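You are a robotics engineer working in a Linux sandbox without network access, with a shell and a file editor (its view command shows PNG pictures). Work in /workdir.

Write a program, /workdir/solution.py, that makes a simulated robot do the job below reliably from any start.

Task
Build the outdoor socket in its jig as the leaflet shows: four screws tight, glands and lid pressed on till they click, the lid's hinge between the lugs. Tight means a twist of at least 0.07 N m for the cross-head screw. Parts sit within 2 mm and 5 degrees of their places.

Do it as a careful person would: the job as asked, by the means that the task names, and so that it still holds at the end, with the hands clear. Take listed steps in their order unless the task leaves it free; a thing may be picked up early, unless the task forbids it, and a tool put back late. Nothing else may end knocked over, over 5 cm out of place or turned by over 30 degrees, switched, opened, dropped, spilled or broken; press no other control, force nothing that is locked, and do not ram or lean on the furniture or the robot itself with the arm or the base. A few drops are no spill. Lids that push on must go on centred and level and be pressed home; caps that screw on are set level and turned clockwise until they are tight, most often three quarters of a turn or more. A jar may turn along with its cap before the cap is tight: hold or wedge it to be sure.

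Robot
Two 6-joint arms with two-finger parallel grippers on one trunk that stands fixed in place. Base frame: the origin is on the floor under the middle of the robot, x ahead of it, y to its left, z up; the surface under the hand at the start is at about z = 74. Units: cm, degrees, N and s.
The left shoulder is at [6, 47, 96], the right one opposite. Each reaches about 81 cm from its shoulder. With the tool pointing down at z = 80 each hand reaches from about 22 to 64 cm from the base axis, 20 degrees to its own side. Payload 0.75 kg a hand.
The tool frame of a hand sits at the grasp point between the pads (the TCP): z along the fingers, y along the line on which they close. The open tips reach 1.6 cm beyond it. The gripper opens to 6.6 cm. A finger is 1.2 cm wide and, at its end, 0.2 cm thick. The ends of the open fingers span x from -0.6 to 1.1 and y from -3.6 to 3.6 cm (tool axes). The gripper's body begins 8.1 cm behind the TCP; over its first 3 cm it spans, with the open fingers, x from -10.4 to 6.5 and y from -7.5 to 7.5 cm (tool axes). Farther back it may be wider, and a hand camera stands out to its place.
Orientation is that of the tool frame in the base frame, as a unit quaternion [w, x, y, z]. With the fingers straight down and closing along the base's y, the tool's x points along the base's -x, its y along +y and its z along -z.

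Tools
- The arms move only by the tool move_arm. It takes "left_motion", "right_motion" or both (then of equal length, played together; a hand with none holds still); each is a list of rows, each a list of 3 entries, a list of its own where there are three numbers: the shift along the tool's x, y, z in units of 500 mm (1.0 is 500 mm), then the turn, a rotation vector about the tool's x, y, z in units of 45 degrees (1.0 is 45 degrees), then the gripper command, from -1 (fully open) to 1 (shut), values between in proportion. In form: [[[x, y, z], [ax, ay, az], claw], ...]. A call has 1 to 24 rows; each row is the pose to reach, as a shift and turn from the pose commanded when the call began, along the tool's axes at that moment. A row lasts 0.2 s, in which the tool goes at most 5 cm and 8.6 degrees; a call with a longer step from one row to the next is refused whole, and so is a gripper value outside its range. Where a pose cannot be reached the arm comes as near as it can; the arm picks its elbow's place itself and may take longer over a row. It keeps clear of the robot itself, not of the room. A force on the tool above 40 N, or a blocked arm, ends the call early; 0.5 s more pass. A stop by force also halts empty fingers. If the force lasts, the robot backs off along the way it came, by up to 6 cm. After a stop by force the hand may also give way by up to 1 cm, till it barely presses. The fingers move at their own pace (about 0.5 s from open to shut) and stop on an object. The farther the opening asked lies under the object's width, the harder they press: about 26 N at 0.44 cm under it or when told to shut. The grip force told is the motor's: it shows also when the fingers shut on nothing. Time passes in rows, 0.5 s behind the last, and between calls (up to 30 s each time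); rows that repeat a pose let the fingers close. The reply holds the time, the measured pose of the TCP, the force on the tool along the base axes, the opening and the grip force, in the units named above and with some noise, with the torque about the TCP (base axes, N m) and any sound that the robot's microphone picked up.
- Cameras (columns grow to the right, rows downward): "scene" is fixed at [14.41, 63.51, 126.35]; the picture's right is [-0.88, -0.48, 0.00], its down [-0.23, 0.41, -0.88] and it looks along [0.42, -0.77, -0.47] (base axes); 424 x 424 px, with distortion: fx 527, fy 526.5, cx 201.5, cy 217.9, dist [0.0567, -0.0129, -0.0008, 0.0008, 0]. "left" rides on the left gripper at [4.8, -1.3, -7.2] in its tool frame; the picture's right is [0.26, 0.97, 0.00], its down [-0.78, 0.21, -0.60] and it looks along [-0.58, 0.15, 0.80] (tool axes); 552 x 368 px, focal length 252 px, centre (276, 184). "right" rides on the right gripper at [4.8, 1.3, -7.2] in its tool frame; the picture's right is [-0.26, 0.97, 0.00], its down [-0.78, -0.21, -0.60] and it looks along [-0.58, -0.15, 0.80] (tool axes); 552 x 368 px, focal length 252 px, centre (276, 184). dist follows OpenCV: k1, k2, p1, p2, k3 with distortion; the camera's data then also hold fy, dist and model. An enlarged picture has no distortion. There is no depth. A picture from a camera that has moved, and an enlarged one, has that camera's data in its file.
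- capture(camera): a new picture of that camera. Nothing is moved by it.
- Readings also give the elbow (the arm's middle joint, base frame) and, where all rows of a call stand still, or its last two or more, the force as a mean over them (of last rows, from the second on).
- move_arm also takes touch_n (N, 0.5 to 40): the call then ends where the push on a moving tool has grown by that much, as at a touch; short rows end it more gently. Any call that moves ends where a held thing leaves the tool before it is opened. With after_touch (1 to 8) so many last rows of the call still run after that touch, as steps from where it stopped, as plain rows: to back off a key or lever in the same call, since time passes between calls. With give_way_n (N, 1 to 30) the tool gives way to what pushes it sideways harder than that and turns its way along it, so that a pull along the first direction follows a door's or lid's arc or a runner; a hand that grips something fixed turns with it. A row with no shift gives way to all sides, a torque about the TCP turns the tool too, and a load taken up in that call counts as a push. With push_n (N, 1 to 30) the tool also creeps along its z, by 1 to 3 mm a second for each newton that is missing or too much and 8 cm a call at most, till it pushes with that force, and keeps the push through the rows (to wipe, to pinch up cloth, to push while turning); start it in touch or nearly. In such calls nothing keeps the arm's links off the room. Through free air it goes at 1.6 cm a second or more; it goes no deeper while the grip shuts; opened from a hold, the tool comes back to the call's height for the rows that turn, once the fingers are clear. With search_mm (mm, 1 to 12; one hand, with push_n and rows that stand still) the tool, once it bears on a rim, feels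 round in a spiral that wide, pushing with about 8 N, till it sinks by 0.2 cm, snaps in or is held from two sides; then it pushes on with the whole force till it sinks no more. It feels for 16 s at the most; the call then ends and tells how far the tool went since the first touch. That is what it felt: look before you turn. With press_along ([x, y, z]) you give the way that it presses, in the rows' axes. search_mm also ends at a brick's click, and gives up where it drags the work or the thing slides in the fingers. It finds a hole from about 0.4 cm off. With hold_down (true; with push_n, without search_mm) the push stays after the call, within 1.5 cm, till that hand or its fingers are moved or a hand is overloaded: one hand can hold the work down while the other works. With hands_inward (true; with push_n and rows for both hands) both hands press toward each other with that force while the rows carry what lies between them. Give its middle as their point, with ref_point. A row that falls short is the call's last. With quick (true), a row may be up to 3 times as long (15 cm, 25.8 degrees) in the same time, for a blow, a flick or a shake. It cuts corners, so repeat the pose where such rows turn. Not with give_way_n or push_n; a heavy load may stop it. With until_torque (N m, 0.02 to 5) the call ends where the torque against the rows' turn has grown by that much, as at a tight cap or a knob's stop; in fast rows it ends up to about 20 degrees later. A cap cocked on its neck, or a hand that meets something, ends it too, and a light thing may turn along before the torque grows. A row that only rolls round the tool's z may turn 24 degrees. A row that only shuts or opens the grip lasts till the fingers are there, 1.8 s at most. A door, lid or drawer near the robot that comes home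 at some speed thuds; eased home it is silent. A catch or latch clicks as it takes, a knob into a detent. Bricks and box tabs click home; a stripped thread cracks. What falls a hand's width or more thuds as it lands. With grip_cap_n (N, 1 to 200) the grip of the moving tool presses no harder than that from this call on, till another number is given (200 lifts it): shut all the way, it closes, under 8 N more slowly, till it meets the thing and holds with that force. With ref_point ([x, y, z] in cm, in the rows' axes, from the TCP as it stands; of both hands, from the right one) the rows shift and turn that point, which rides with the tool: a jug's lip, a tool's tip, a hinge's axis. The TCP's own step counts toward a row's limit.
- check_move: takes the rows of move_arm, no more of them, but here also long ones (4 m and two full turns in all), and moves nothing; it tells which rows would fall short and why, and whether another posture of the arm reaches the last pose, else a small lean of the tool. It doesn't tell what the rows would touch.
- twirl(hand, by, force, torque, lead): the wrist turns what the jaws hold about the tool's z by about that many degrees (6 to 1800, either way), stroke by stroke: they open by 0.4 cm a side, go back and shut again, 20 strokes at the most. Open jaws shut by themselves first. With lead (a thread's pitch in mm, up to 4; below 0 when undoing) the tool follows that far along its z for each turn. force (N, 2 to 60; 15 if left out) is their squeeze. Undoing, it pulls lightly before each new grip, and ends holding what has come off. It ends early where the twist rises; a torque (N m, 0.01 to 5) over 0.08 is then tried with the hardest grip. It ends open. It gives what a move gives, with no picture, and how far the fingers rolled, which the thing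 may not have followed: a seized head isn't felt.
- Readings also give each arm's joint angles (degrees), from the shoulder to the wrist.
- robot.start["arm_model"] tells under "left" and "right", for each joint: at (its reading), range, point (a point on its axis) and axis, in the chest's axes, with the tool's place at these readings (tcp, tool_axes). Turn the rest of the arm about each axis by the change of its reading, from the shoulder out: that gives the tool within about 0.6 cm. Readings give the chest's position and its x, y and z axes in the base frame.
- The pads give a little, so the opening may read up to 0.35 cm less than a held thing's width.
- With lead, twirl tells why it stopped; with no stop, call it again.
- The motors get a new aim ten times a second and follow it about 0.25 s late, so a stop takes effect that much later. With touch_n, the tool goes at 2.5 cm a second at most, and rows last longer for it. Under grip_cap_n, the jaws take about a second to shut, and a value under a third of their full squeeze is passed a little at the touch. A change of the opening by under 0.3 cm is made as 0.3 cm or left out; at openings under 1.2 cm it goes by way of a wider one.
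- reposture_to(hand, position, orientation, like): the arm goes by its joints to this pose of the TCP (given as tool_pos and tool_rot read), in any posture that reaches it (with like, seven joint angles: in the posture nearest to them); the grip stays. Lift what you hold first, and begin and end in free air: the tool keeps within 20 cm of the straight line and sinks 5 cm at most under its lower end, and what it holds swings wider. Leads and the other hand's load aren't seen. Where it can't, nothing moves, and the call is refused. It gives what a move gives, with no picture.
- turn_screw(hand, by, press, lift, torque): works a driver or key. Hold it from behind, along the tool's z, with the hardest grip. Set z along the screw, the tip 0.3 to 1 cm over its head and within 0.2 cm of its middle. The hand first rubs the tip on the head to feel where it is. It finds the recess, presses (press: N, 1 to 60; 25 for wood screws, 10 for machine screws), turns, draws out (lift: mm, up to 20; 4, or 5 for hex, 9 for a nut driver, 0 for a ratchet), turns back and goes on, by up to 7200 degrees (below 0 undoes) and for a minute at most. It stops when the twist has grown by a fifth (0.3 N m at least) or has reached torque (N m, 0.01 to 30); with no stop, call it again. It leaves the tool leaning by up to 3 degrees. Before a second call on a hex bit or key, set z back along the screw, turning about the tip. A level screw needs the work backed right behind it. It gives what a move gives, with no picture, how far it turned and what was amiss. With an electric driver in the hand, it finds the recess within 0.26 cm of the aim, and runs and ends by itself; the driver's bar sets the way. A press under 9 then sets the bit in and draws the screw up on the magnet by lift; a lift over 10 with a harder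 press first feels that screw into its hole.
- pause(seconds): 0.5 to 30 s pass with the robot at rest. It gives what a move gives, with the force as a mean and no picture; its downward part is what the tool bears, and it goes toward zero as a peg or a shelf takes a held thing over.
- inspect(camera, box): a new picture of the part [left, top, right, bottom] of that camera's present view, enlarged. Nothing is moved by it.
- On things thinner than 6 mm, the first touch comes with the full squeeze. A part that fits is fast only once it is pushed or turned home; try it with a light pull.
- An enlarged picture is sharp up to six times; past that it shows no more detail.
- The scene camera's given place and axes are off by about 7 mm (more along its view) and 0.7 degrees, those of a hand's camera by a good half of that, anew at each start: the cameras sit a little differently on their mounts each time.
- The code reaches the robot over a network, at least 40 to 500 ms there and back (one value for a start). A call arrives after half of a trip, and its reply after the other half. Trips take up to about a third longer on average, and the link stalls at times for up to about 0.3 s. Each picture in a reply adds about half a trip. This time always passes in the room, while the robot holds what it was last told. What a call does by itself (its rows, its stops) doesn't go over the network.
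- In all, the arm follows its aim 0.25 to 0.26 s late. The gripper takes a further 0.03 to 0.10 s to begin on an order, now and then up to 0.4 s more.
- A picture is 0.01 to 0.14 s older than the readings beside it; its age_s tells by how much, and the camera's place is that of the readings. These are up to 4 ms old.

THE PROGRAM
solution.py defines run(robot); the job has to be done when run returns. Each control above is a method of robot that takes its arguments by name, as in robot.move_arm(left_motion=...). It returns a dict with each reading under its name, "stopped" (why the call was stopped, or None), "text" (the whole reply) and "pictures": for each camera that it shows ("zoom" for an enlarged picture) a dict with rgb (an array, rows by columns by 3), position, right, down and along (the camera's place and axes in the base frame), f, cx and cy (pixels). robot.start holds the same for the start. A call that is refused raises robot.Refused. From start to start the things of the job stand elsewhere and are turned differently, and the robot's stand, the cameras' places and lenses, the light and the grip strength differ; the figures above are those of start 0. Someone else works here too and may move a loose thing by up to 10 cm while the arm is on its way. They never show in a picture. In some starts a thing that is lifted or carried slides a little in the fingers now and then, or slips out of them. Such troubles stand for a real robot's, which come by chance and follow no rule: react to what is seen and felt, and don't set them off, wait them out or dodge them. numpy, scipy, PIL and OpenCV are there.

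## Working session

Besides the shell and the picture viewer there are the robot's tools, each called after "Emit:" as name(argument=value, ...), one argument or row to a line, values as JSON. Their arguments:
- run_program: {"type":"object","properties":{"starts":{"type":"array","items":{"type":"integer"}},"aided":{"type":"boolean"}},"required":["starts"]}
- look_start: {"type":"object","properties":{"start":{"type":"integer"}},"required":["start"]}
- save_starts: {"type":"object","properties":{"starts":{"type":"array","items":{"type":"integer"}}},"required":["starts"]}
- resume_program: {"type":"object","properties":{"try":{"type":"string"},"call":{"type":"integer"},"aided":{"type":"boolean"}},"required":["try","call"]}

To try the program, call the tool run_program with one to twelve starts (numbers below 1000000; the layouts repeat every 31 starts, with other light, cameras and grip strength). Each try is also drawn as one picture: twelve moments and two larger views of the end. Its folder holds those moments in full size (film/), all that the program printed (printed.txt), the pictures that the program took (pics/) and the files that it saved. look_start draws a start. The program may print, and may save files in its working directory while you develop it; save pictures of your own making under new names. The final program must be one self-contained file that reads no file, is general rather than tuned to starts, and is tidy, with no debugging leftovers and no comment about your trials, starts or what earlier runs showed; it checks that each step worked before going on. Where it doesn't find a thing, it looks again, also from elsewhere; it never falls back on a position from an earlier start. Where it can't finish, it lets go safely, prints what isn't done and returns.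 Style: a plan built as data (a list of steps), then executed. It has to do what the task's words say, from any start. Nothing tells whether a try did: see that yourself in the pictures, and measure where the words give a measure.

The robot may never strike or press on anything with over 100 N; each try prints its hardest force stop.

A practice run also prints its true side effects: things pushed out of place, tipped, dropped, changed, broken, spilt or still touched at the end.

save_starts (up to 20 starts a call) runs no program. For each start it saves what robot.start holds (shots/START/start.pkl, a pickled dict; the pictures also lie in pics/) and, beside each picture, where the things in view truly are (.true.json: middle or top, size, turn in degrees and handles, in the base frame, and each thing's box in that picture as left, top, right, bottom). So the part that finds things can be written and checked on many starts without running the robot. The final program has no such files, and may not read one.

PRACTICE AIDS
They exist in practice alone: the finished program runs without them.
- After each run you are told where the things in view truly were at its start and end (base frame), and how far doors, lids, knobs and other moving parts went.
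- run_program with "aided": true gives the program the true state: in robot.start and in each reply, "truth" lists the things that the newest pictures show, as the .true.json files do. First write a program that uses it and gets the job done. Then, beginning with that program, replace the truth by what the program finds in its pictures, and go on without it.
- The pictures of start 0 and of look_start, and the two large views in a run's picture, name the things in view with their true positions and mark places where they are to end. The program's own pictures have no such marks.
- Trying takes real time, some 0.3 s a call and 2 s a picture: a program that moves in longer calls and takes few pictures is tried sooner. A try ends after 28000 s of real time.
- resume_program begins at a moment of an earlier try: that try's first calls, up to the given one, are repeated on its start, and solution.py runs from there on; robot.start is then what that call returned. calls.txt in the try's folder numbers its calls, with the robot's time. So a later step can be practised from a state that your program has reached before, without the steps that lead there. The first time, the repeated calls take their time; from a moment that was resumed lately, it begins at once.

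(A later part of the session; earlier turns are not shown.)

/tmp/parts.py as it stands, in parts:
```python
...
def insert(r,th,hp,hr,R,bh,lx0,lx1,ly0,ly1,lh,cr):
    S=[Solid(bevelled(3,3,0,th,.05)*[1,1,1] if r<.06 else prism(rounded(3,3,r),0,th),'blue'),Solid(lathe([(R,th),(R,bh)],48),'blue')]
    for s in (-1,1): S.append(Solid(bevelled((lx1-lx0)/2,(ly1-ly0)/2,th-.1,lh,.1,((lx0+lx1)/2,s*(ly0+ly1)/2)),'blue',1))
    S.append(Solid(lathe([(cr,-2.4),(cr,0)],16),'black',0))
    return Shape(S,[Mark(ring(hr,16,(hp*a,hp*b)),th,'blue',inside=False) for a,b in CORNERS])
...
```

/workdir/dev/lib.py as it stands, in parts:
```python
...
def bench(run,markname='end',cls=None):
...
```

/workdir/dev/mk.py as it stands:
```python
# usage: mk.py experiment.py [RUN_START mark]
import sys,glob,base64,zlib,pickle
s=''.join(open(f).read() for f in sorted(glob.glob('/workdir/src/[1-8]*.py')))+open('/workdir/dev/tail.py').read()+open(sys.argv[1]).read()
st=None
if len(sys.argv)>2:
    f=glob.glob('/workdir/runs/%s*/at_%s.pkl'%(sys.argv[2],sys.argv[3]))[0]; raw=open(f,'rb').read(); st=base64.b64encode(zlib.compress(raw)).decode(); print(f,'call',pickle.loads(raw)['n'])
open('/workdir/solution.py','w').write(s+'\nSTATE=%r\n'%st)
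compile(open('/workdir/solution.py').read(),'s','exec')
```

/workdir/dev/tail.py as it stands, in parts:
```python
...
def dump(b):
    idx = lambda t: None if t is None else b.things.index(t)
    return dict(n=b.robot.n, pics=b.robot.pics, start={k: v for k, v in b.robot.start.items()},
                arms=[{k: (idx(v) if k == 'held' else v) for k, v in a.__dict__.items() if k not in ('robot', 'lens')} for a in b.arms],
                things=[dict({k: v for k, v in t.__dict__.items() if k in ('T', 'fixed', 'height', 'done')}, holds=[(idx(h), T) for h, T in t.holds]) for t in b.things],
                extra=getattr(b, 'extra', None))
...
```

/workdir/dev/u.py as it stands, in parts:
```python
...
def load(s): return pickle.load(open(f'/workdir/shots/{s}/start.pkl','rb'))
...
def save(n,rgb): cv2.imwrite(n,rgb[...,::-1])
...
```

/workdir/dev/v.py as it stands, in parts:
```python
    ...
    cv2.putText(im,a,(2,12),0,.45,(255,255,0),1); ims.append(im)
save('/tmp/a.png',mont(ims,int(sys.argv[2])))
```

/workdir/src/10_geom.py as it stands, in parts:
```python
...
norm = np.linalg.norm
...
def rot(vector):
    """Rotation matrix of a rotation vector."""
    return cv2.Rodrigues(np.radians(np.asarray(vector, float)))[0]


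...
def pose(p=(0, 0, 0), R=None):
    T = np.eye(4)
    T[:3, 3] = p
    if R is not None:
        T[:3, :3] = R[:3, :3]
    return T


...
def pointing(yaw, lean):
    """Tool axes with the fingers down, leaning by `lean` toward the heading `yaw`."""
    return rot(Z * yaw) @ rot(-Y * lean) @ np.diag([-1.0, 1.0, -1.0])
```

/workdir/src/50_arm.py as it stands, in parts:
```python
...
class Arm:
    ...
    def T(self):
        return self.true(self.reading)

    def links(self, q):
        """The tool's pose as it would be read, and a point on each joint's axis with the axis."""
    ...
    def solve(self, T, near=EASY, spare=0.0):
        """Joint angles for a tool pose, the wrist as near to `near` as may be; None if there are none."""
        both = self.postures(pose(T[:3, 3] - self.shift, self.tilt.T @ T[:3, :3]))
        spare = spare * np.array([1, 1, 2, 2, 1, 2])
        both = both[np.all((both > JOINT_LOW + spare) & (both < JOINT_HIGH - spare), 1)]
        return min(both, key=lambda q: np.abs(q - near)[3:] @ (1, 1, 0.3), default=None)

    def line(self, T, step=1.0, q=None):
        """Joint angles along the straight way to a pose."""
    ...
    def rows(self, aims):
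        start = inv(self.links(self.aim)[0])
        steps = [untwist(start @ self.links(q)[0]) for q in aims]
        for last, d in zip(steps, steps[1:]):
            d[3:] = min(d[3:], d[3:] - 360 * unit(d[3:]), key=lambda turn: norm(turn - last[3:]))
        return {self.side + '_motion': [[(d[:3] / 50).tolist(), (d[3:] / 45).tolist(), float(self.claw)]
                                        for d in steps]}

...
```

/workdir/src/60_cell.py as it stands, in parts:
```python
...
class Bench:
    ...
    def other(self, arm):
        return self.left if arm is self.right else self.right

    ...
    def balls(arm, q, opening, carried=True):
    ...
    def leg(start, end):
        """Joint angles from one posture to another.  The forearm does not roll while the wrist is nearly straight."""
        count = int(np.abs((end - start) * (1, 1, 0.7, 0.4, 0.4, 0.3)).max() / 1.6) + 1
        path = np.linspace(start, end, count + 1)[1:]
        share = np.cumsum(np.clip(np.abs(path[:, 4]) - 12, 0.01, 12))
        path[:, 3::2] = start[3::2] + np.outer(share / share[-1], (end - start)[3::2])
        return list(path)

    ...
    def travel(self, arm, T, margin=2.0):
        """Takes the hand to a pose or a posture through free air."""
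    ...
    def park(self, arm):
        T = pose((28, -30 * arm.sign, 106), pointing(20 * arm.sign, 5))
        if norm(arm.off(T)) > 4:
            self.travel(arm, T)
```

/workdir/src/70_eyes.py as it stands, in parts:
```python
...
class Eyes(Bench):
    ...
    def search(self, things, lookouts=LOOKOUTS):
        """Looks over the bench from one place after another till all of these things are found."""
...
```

```bash
cd /workdir && sed -n 71,100p runs/046*/printed.txt | cut -c1-200; tail -5 runs/046*/calls.txt | cut -c1-600; ls runs/046*; ls runs/046*/film
```

```text
[779] jaws (6.6, 6.6)
  [781 p18] l sees lid 0.91 n191 reach 2.7 d [-0.15 -0.05 -0.15] [0.7 2.  0.6]
[781] plan ('lid', 'right', 15, array([ 0.  , -0.  ,  0.35]), 'F', array([50.62, -4.66]), 0, array([ 0.24,  0.09, -0.97]), True)
[782] jaws (6.6, 6.58)
  [788 p19] r sees lid 0.98 n191 reach 2.8 d [ 0.12  0.01 -0.  ] [-2.8  1.2 -0.5]
  [790 p20] r sees lid 0.91 n296 reach 0.6 d [-0.03 -0.12 -0.09] [ 0.6  0.1 -0.1]
  [792 p21] r sees lid 0.90 n318 reach 0.3 d [-0.03 -0.   -0.01] [ 0.1 -0.   0. ]
MARK end call 794 clock 1281.4
Traceback (most recent call last):
  File "solution.py", line 1812, in run
    try: experiment(b)
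         ~~~~~~~~~~^^^
  File "solution.py", line 1835, in experiment
    b.seat_lid(); tru(b,'lid'); tru(b,'insert'); mark(b,'lid')
    ~~~~~~~~~~^^
  File "solution.py", line 1726, in seat_lid
    arm, grip, seat = self.bring(self.lid)
                      ~~~~~~~~~~^^^^^^^^^^
  File "solution.py", line 1594, in bring
    arm, grip, seat = self.fetch(part)
                      ~~~~~~~~~~^^^^^^
  File "solution.py", line 1486, in fetch
    if not self.pick(arm, part, grip):
           ~~~~~~~~~^^^^^^^^^^^^^^^^^
  File "solution.py", line 1772, in g
    r = f(self, *a, **k); print('[%d] %s' % (self.robot.n, name), show(self, r, *a, **k)); return r
789 1277.2 s move_arm
790 1277.4 s inspect
791 1279.0 s move_arm
792 1279.2 s inspect
793 1281.4 s move_arm
at_end.pkl
at_stowed.pkl
calls.txt
film
film.png
log.pkl
pics
printed.txt
set.pkl
solution.py
00_1129s.png
01_1129s.png
02_1188s.png
03_1188s.png
04_1188s.png
05_1188s.png
06_1252s.png
07_1252s.png
08_1252s.png
09_1252s.png
10_1282s.png
11_1282s.png
```

```bash
cd /workdir && export OMP_NUM_THREADS=1 OPENBLAS_NUM_THREADS=1 && python3 - <<'EOF'
import sys; sys.path.insert(0,'/workdir/dev')
from lib import *
b=bench('046')
for a in b.arms: print(a.side,a.q,a.aim,a.T[:3,3],a.links(a.q)[1][2:4])
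EOF
grep -h "CHECK" runs/*/printed.txt | cut -c1-420 | sort | uniq | head -12
```

```text
left [-37.261 -96.737  97.135   0.748  86.235 -18.627] [-37.417 -96.492  97.092   1.372  86.411 -18.946] [ 27.801  30.454 106.347] [[  3.145  49.162 126.378]
 [ 27.029  30.993 126.169]]
right [  70.011  -30.444   62.408  -14.24    50.749 -120.559] [  70.011  -30.444   62.408  -14.24    50.749 -120.559] [28.508  3.065 76.296] [[ 15.014 -22.23  111.508]
 [ 23.712   1.683  95.63 ]]
  [278] CHECK right hand would fall short: row 7 (row 7: the arm can't take that pose from this posture; short by 6.1 cm and 17.0 degrees; another posture of the arm reaches the last pose)
  [279] CHECK right hand would fall short: row 7, 8, 9, 10, 11, 12, 13 (row 7: the arm can't take that pose from this posture; short by 3.0 cm and 8.0 degrees; another posture of the arm reaches the last pose)
  [280] CHECK right hand would fall short: row 7, 8, 9, 10, 11, 12 (row 7: the arm can't take that pose from this posture; short by 6.8 cm and 20.0 degrees; another posture of the arm reaches the last pose)
  [281] CHECK right hand would fall short: row 7, 8, 9, 10, 11, 12 (row 7: joint 4 at its end (1 is at the shoulder); short by 2.5 cm and 7.0 degrees; another posture of the arm reaches the last pose)
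  [282] CHECK right hand would fall short: row 7 (row 7: the arm can't take that pose from this posture; short by 7.8 cm and 22.0 degrees; another posture of the arm reaches the last pose)
  [283] CHECK right hand would fall short: row 7, 8, 9, 10, 11, 12 (row 7: the arm can't take that pose from this posture; short by 6.8 cm and 20.0 degrees; another posture of the arm reaches the last pose)
  [284] CHECK right hand would fall short: row 6, 7, 8, 9, 10 (row 6: the arm can't take that pose from this posture; short by 6.6 cm and 22.0 degrees; another posture of the arm reaches the last pose)
  [285] CHECK right hand would fall short: row 7, 8, 9, 10, 11, 12 (row 7: the arm can't take that pose from this posture; short by 5.9 cm and 17.0 degrees; another posture of the arm reaches the last pose)
  [286] CHECK right hand would fall short: row 5, 6, 7, 8, 9 (row 5: the arm can't take that pose from this posture; short by 3.8 cm and 11.0 degrees; another posture of the arm reaches the last pose)
  [58] CHECK right hand would fall short: row 9, 10, 11, 12, 13, 14 (row 9: joint 6 at its end (1 is at the shoulder); short by 0.5 cm and 137.0 degrees; another posture of the arm reaches the last pose)
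  [59] CHECK right hand would fall short: row 10, 11, 12, 13, 14, 15 (row 10: joint 6 at its end (1 is at the shoulder); short by 0.5 cm and 125.0 degrees; another posture of the arm reaches the last pose)
  [60] CHECK right hand would fall short: row 10, 11, 12, 13, 14, 15 (row 10: joint 6 at its end (1 is at the shoulder); short by 0.4 cm and 136.0 degrees; another posture of the arm reaches the last pose)
```

View /workdir/runs/046_start18/film.png

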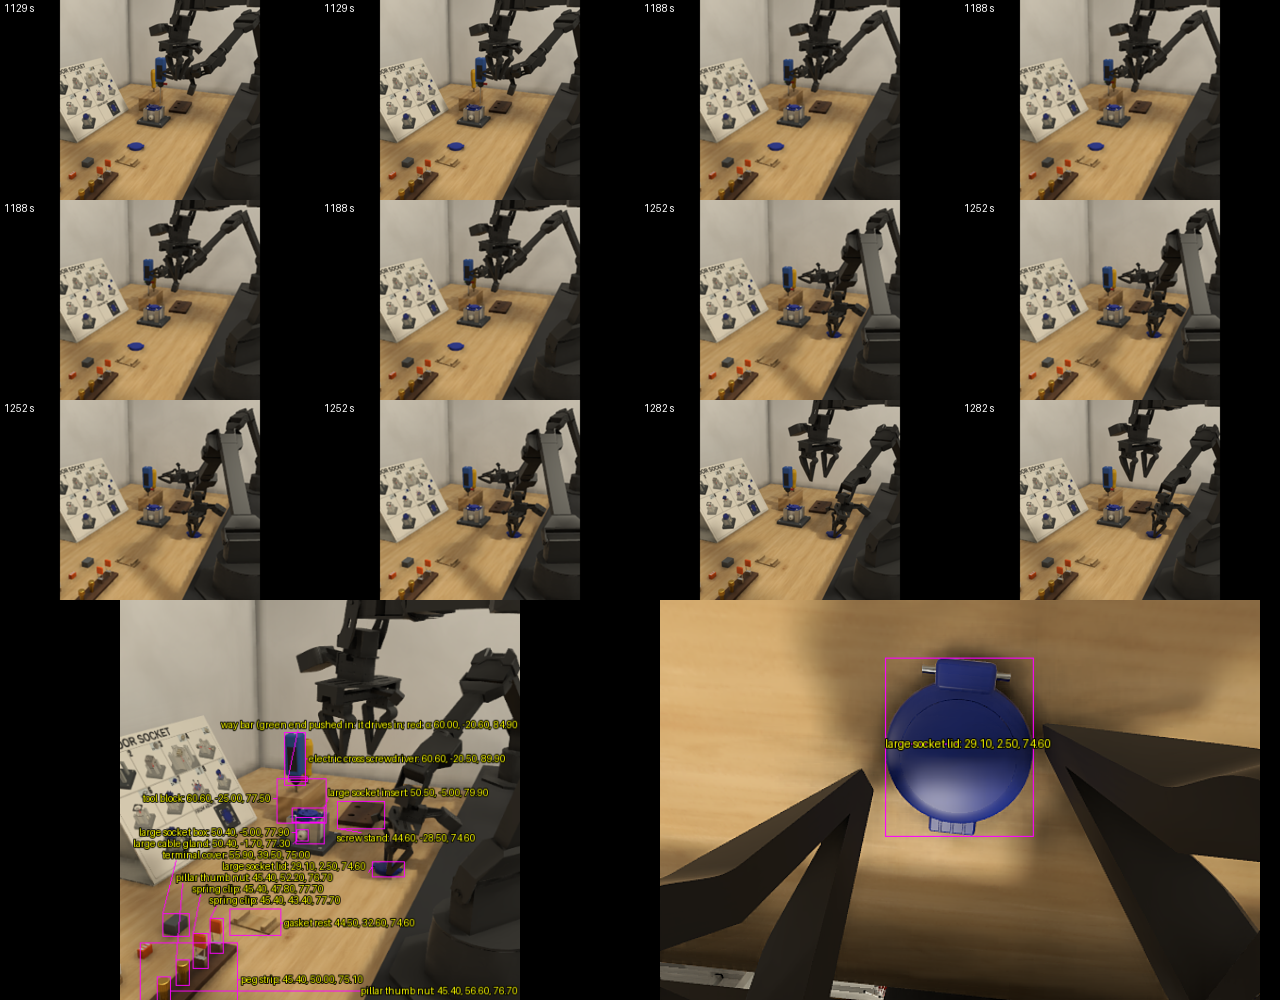

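```bash
cd /workdir && export OMP_NUM_THREADS=1 OPENBLAS_NUM_THREADS=1
cat > dev/e17.py <<'EOF'
def experiment(b):
    rng=np.random.default_rng(0); out=[]
    for arm in (b.right,b.left):
        b.park(b.other(arm))
        b.travel(arm,pose((40,0,98),pointing(40*arm.sign,15)))
        n=0
        while n<(420 if arm is b.right else 120):
            lean=rng.choice([0,8,15,22,29,36,44,52,60]); h=rng.uniform(-30,120)*arm.sign; fl=rng.random()<.5
            T=pose((rng.uniform(24,44),rng.uniform(-22,14)*arm.sign,rng.choice([76,76,80,90,104])),pointing(h,lean)@rot(Z*180*fl))
            q=arm.solve(T,spare=2)
            if q is None: continue
            path=[arm.q]+b.leg(arm.q,q); rows=path[:0:-len(path)//20-1][::-1]
            r=b.robot._r.check_move(**arm.rows(rows)); n+=1
            out.append(dict(side=arm.side,q=q,T=arm.links(q)[0],pts=arm.links(q)[1],n=len(rows),rows=rows,text=r['text']))
    pickle.dump(out,open('checks.pkl','wb'))
EOF
python3 dev/mk.py dev/e17.py 046 stowed
```

```text
/workdir/runs/046_start18/at_stowed.pkl call 752
```

Emit:
resume_program(
  try="046_start18",
  call=752,
  aided=true,
)

```text
start 18: the program ran to its end; ended at 1330 s after 547 calls; force stops 0; side effects: none; picture: runs/047_start18/film.png
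truly, at the start (base frame, cm): large socket box middle [41.2, 9.0, 76.5], turned 131.0 degrees; terminal strip middle [38.4, -3.5, 74.7], turned 76.0 degrees; large gasket middle [44.5, 32.6, 75.4], turned -95.0 degrees; large socket insert middle [36.5, -11.1, 76.2], turned 169.0 degrees; large cable gland middle [45.9, -25.0, 75.5], turned 96.0 degrees; large cable gland middle [46.6, -32.2, 75.5], turned 96.0 degrees; cross-head screw middle [41.6, -23.6, 75.2], turned 96.0 degrees; cross-head screw middle [41.9, -27.2, 75.2], turned 96.0 degrees; large socket lid middle [46.6, 22.0, 74.6], turned 105.0 degrees; electric cross screwdriver middle [60.5, -20.8, 89.9], turned -88.0 degrees; way bar (green end pushed in: it drives in; red: o middle [60.0, -20.8, 84.8], slid to 0.5 (shut -0.5, open 0.5); screw stand middle [44.3, -28.9, 74.6], turned -84.0 degrees; cross screwdriver middle [60.8, -29.1, 84.1], turned -88.0 degrees; electric cross screwdriver shaft middle [60.5, -20.8, 79.5], turned to -0.0 degrees (shut 0.0, open 360.0); tool block middle [60.7, -25.0, 77.5], turned -88.0 degrees; gasket rest middle [44.5, 32.6, 74.6], turned -95.0 degrees
truly, at the end (base frame, cm): large socket box middle [50.4, -5.0, 77.9], turned 90.0 degrees; large socket insert middle [50.5, -5.0, 79.9], turned -90.0 degrees; large cable gland middle [50.4, -1.7, 77.3], turned 180.0 degrees; large cable gland middle [50.4, -8.3, 77.3], turned 0.0 degrees; cross-head screw middle [52.7, -2.7, 80.4], turned -16.0 degrees; large socket lid middle [46.6, 22.0, 74.6], turned 105.0 degrees; electric cross screwdriver middle [60.6, -20.5, 89.9], turned -88.0 degrees; way bar (green end pushed in: it drives in; red: o middle [60.0, -20.6, 84.9], slid to 0.5 (shut -0.5, open 0.5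); electric cross screwdriver shaft middle [60.4, -20.7, 79.5], turned to -9559.3 degrees (shut 0.0, open 360.0); screw stand middle [44.6, -28.5, 74.6], turned -85.0 degrees; cross screwdriver middle [60.8, -29.1, 84.1], turned -88.0 degrees; tool block middle [60.6, -25.0, 77.5], turned -88.0 degrees; gasket rest middle [44.5, 32.6, 74.6], turned -95.0 degrees; outdoor socket leaflet middle [78.7, 6.7, 87.3], turned -91.0 degrees
truly, parts that move: way bar (green end pushed in: it drives in; red: o slides from -5 (shut) to 5 (open) mm: 5 at the start, 5 to 5 on the way, 5 at the end; electric cross screwdriver shaft turns from 0 (shut) to 360 (open) degrees: -0 at the start, -9561.7 to -0 on the way, -9559.3 at the end
MARK end call 759 clock 1308.4
```

```bash
cd /workdir && python3 - <<'EOF'
import pickle,re,collections,numpy as np
np.set_printoptions(suppress=True,precision=0,linewidth=200)
C=pickle.load(open('/workdir/runs/047_start18/checks.pkl','rb'))
k=collections.Counter(re.sub(r'[\d\.]+(, \d+)*','#',c['text'])[:200] for c in C)
for t,n in k.most_common(): print(n,t)
EOF
```

```text
492 every row is in reach
13 right hand would fall short: row # (row #: the arm would meet the robot's body; short by # cm and # degrees; no clear posture reaches the last pose from here; it does with the tool turned by [###] deg
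10 right hand would fall short: row # (row #: the arm would meet the robot's body; short by # cm and # degrees; no clear posture reaches the last pose from here; it does with the tool turned by [-##, -#]
7 right hand would fall short: row # (row #: the arm would meet the robot's body; short by # cm and # degrees; no clear posture reaches the last pose from here; it does with the tool turned by [-###] de
6 right hand would fall short: row # (row #: the arm would meet the robot's body; short by # cm and # degrees; no clear posture reaches the last pose from here)
6 left hand would fall short: row # (row #: the arm would meet the robot's body; short by # cm and # degrees; no clear posture reaches the last pose from here; it does with the tool turned by [-##, -#] 
3 right hand would fall short: row # (row #: the arm would meet the robot's body; short by # cm and # degrees; another posture of the arm reaches the last pose)
2 left hand would fall short: row # (row #: the arm would meet the robot's body; short by # cm and # degrees; no clear posture reaches the last pose from here)
1 left hand would fall short: row # (row #: the arm would meet the robot's body; short by # cm and # degrees; no clear posture reaches the last pose from here; it does with the tool turned by [###] degr
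```

```bash
cd /workdir && export OMP_NUM_THREADS=1 OPENBLAS_NUM_THREADS=1 && python3 - <<'EOF'
import sys,re; sys.path.insert(0,'/workdir/dev')
from lib import *
np.set_printoptions(precision=0)
b=bench('047')
C=pickle.load(open('/workdir/runs/047_start18/checks.pkl','rb'))
ok=[];bad=[]
for c in C:
    arm=getattr(b,c['side'])
    m=re.search(r'fall short: row (\d+)',c['text'])
    k=int(m.group(1))-1 if m else len(c['rows'])
    for q in c['rows'][:k]: ok.append((arm,q))
    if m: bad.append((arm,c['rows'][k],c['rows'][k-1]))
def pts(arm,q):
    T,P,_=arm.links(q); return np.vstack([np.linspace(P[2],P[3],7),P[3]+(T[:3,3]-P[3])*.5])
A=np.array([pts(a,q) for a,q in ok]); B=np.array([pts(a,q) for a,q,_ in bad])
for (a,q,_),p in zip(bad,B): print(a.side[0],q,p[0],p[6])
# fit a box x<X, |y|<Y, z<Zt with margin
best=[]
for Xb in np.arange(8,26,1.):
  for Yb in np.arange(0,30,2.):
    for Zb in (90,94,98,102,106,110,114,130):
        d=lambda P:norm(np.maximum(np.stack([P[...,0]-Xb,np.abs(P[...,1])-Yb,P[...,2]-Zb],-1),0),axis=-1).min(1)
        r=np.percentile(d(B),97); best.append(((d(A)<r).sum(),Xb,Yb,Zb,r))
print(sorted(best)[:10],len(A))
EOF
```

```text
r [ 78. -25.  65. -66.  23.  87.] [ 12. -20. 109.] [16.  3. 90.]
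r [ 85. -25.  76. -72.  66. 137.] [  9. -19. 109.] [10. -1. 86.]
r [ 85. -12.  41. -57.  70. 113.] [  9. -17. 103.] [11.  9. 88.]
r [ 74. -41.  88. -95.  35. -38.] [ 12. -25. 116.] [18. -5. 94.]
r [  71.  -40.  114. -146.   56.   -0.] [ 14. -25. 116.] [ 16. -17.  87.]
r [ 77. -39.  89. -96.  48. -29.] [ 11. -24. 115.] [16. -5. 92.]
r [  75.  -37.   93. -107.   43.  -37.] [ 12. -24. 115.] [17. -7. 90.]
r [  66.  -36.   95.  -20.  -23. -168.] [ 16. -24. 114.] [ 23. -11.  88.]
r [  80.  -33.   83. -110.   36.  137.] [ 10. -22. 113.] [14. -3. 90.]
r [ 66. -45.  94. -54.  28. -74.] [ 15. -27. 118.] [23. -9. 95.]
r [  71.  -39.  117. -109.   56.  168.] [ 14. -25. 115.] [ 16. -19.  86.]
r [ 77. -22.  68. -98.  40. 129.] [ 13. -19. 107.] [17.  1. 86.]
r [ 75. -27.  61. -49.  59. -54.] [ 13. -21. 110.] [19.  3. 93.]
r [ 72. -34.  84.  39. -12. 136.] [ 14. -23. 113.] [20. -4. 91.]
r [ 73. -50. 115. -58.  44. 144.] [ 12. -28. 119.] [ 16. -16.  92.]
r [ 80. -28.  77. -78.  47. 126.] [ 11. -20. 111.] [14. -1. 88.]
r [ 79. -42. 106. -57.  61. 146.] [ 10. -25. 117.] [ 13. -12.  90.]
r [ 77. -42.  97. -54.  47. 129.] [ 11. -25. 117.] [15. -8. 92.]
r [  78.  -38.   97. -103.   55.   -8.] [ 11. -23. 115.] [14. -8. 89.]
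r [  53.  -57.  119.  -15.   13. -152.] [ 16. -34. 122.] [ 24. -22.  95.]
r [ 76. -44. 107. -77.  55. -10.] [ 11. -26. 117.] [ 15. -13.  90.]
r [ 77. -46. 112. -58.  53. 152.] [ 11. -26. 118.] [ 13. -14.  90.]
r [ 52. -60. 123.   8.  18. 158.] [ 15. -35. 122.] [ 24. -24.  96.]
r [ 80. -25.  54. -53.  42. -94.] [ 11. -20. 109.] [15.  6. 94.]
r [ 68. -47. 112.  29. -19. -10.] [ 14. -28. 118.] [ 18. -16.  91.]
r [ 81. -15.  46. -50.  82. 125.] [ 11. -18. 104.] [14.  8. 88.]
r [ 79. -37. 100. -75.  62. -18.] [ 11. -23. 114.] [ 14. -10.  88.]
r [ 87. -23.  60. -79.  53. 117.] [  7. -19. 108.] [ 8.  5. 90.]
r [ 73. -34.  71. -47.  32. -83.] [ 13. -23. 113.] [20.  0. 95.]
r [ 82. -32.  65. -44.  55. -79.] [ 10. -21. 112.] [13.  3. 96.]
r [ 74. -36.  75. -19.  46.  79.] [ 13. -23. 114.] [19. -1. 95.]
r [  74.  -29.   60.  -15.   49. -124.] [ 13. -21. 111.] [21.  3. 95.]
r [ 55. -55. 114. -30.  25. -95.] [ 16. -32. 121.] [ 25. -20.  95.]
r [ 79. -30.  68. -62.  69. -43.] [ 11. -21. 111.] [16.  2. 93.]
r [  59.  -54.  113.  -18.   17. -142.] [ 15. -32. 121.] [ 23. -18.  95.]
r [ 73. -34.  69. -32.  59. -55.] [ 13. -23. 113.] [21.  1. 96.]
r [ 59. -49. 115. -54. -17.  33.] [ 16. -30. 119.] [ 22. -19.  92.]
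r [  72.  -40.   93. -111.   27.  -45.] [ 13. -25. 116.] [19. -7. 92.]
r [ 76. -26.  77. -62.  73. -38.] [ 13. -20. 109.] [17. -2. 86.]
l [ -80.  -39.  104.   65.   65. -141.] [ 10.  24. 115.] [12. 11. 88.]
l [-71. -42.  90.  32.  35. 100.] [ 14.  26. 117.] [20.  7. 94.]
l [-73. -36.  76.  18.  55.  71.] [ 13.  23. 114.] [20.  1. 95.]
l [-69. -40.  91.  65.  25.  83.] [ 14.  25. 116.] [21.  7. 92.]
l [-74. -43.  95.  49.  25. -83.] [ 12.  26. 117.] [17.  8. 93.]
l [-67. -50. 120. 118.  39.  12.] [ 14.  29. 119.] [18. 19. 91.]
l [-67. -47. 100.  34.  24. 114.] [ 14.  28. 118.] [21. 11. 94.]
l [-74. -40.  84.  86.  36.  46.] [ 13.  24. 116.] [19.  4. 95.]
l [ -79.  -31.   92.   70.   67. -146.] [ 11.  21. 112.] [14.  7. 86.]
[(np.int64(0), np.float64(21.0), np.float64(28.0), 110, np.float64(0.0)), (np.int64(0), np.float64(21.0), np.float64(28.0), 114, np.float64(0.0)), (np.int64(0), np.float64(21.0), np.float64(28.0), 130, np.float64(0.0)), (np.int64(0), np.float64(22.0), np.float64(28.0), 106, np.float64(0.0)), (np.int64(0), np.float64(22.0), np.float64(28.0), 110, np.float64(0.0)), (np.int64(0), np.float64(22.0), np.float64(28.0), 114, np.float64(0.0)), (np.int64(0), np.float64(22.0), np.float64(28.0), 130, np.float64(0.0)), (np.int64(0), np.float64(23.0), np.float64(26.0), 102, np.float64(0.0)), (np.int64(0), np.float64(23.0), np.float64(26.0), 106, np.float64(0.0)), (np.int64(0), np.float64(23.0), np.float64(26.0), 110, np.float64(0.0))] 4749
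```

```bash
cd /workdir && export OMP_NUM_THREADS=1 OPENBLAS_NUM_THREADS=1 && python3 - <<'EOF'
import sys,re; sys.path.insert(0,'/workdir/dev')
from lib import *
np.set_printoptions(precision=0)
b=bench('047')
C=pickle.load(open('/workdir/runs/047_start18/checks.pkl','rb'))
ok=[];bad=[]
for c in C:
    arm=getattr(b,c['side'])
    m=re.search(r'fall short: row (\d+)',c['text'])
    k=int(m.group(1))-1 if m else len(c['rows'])
    for q in c['rows'][:k]: ok.append((arm,q))
    if m: bad.append((arm,c['rows'][k],c['rows'][k-1]))
im=np.full((500,1000,3),255,np.uint8)
for S,col in ((ok,(0,160,0)),(bad,(255,0,0))):
  for e in S:
    P=e[0].links(e[1])[1]*(1,e[0].sign,1); w=P[3]
    cv2.circle(im,(int((w[1]+35)*10),int(500-w[0]*12)),2+2*(S is bad),col,-1)
    if abs(w[1])<22: cv2.circle(im,(int(550+(w[2]-82)*10),int(500-w[0]*12)),2+2*(S is bad),col,-1)
for x in range(10,40,5): cv2.line(im,(0,500-x*12),(1000,500-x*12),(150,150,150)); cv2.putText(im,str(x),(0,500-x*12),0,.4,(0,0,0))
for y in range(-30,20,10): cv2.putText(im,str(y),((y+35)*10,495),0,.4,(0,0,0))
for z in range(85,125,5): cv2.putText(im,str(z),(550+(z-82)*10,495),0,.4,(0,0,0))
save('/tmp/a.png',im)
EOF
```

```text
(no output)
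```

View /tmp/a.png

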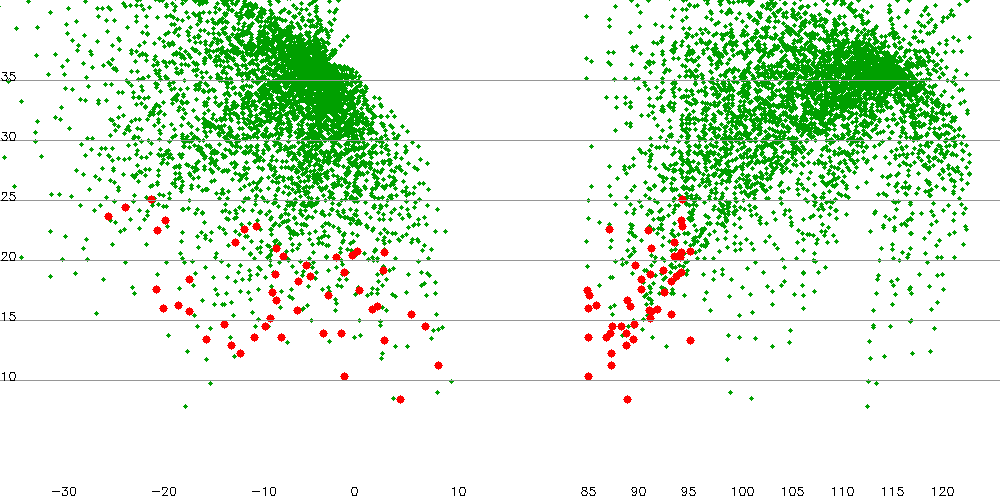

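```bash
cd /workdir && export OMP_NUM_THREADS=1 OPENBLAS_NUM_THREADS=1 && python3 - <<'EOF'
import sys,re; sys.path.insert(0,'/workdir/dev')
from lib import *
np.set_printoptions(precision=1)
b=bench('047')
C=pickle.load(open('/workdir/runs/047_start18/checks.pkl','rb'))
ok=[];bad=[]
for c in C:
    arm=getattr(b,c['side']); arm.shift[:]=0; arm.tilt=np.eye(3)
    m=re.search(r'fall short: row (\d+)',c['text'])
    k=int(m.group(1))-1 if m else len(c['rows'])
    for q in c['rows'][max(k-2,0):k]: ok.append((arm,q))
    if m: bad.append((arm,c['rows'][k]))
bad.append((b.right,np.array([70.011,-30.444,62.408,-14.24,50.749,-120.559])+(0,.8,0,0,0,0)))
A=np.array([b.balls(a,q,6.6,False) for a,q in ok]); B=np.array([b.balls(a,q,6.6,False) for a,q in bad])
best=[]
for Xb in np.arange(12,30,1.):
    for Zb in np.arange(70,98,1.):
        def d(P):
            v=np.stack([P[...,0]-Xb,P[...,2]-Zb],-1); return (norm(np.maximum(v,0),axis=-1)+np.minimum(v.max(-1),0)-P[...,3]).min(1)
        r=d(B).max(); best.append(((d(A)<r).sum(),Xb,Zb,r))
print(sorted(best)[:10],len(A))
print(np.array([a.links(q)[0][:3,3] for a,q in bad]))
EOF
```

```text
[(np.int64(16), np.float64(16.0), np.float64(81.0), np.float64(1.635440205956146)), (np.int64(16), np.float64(16.0), np.float64(82.0), np.float64(1.1389636424379477)), (np.int64(16), np.float64(17.0), np.float64(82.0), np.float64(0.3648617806706618)), (np.int64(17), np.float64(14.0), np.float64(80.0), np.float64(3.65388619745774)), (np.int64(17), np.float64(15.0), np.float64(81.0), np.float64(2.3325589497484254)), (np.int64(17), np.float64(20.0), np.float64(83.0), np.float64(-1.9997994197130367)), (np.int64(17), np.float64(21.0), np.float64(84.0), np.float64(-3.0520374120099802)), (np.int64(17), np.float64(22.0), np.float64(85.0), np.float64(-4.05203741200998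)), (np.int64(17), np.float64(23.0), np.float64(86.0), np.float64(-5.05203741200998)), (np.int64(17), np.float64(24.0), np.float64(87.0), np.float64(-6.05203741200998))] 1080
[[ 25.5  13.3  75.9]
 [ 27.6  -1.3  75.9]
 [ 27.    8.6  75.9]
 [ 32.6   3.   83. ]
 [ 30.4  -4.9  79.6]
 [ 32.4   0.9  82.6]
 [ 32.3   0.4  79.9]
 [ 26.6   4.9  75.9]
 [ 27.2   8.6  79.9]
 [ 32.8  -5.5  78.3]
 [ 33.3 -16.7  75.9]
 [ 32.5   9.7  75.9]
 [ 32.2   2.2  78.3]
 [ 26.6   9.3  77.7]
 [ 26.7 -20.2  75.9]
 [ 29.1   3.3  75.9]
 [ 26.3 -18.8  76.7]
 [ 26.8  -9.8  75.9]
 [ 32.   -3.   81.2]
 [ 28.5 -18.9  75.9]
 [ 30.6 -14.4  78.5]
 [ 25.9 -20.3  75.9]
 [ 24.8 -21.2  75.9]
 [ 27.6  13.3  79.9]
 [ 26.2  -5.   76.5]
 [ 28.7   0.9  75.9]
 [ 30.3 -12.8  77.3]
 [ 24.3  12.1  79.9]
 [ 30.4   6.8  79. ]
 [ 25.    5.   79.9]
 [ 24.2   0.5  75.9]
 [ 25.3   6.1  75.9]
 [ 30.3 -19.8  75.9]
 [ 32.   -0.8  81.3]
 [ 27.4 -15.   75.9]
 [ 29.4  -1.6  78.2]
 [ 24.   -7.3  75.9]
 [ 31.1   2.7  79.9]
 [ 32.7  -9.5  75.9]
 [ 27.9  16.9  77.2]
 [ 27.3   5.   75.8]
 [ 24.7   4.   75.8]
 [ 31.1   2.   75.8]
 [ 25.2   2.8  75.8]
 [ 31.9  13.7  78.5]
 [ 27.8   8.1  75.8]
 [ 33.1  -3.2  82.8]
 [ 30.1  11.7  75.8]
 [ 28.1   2.7  75.5]]
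```

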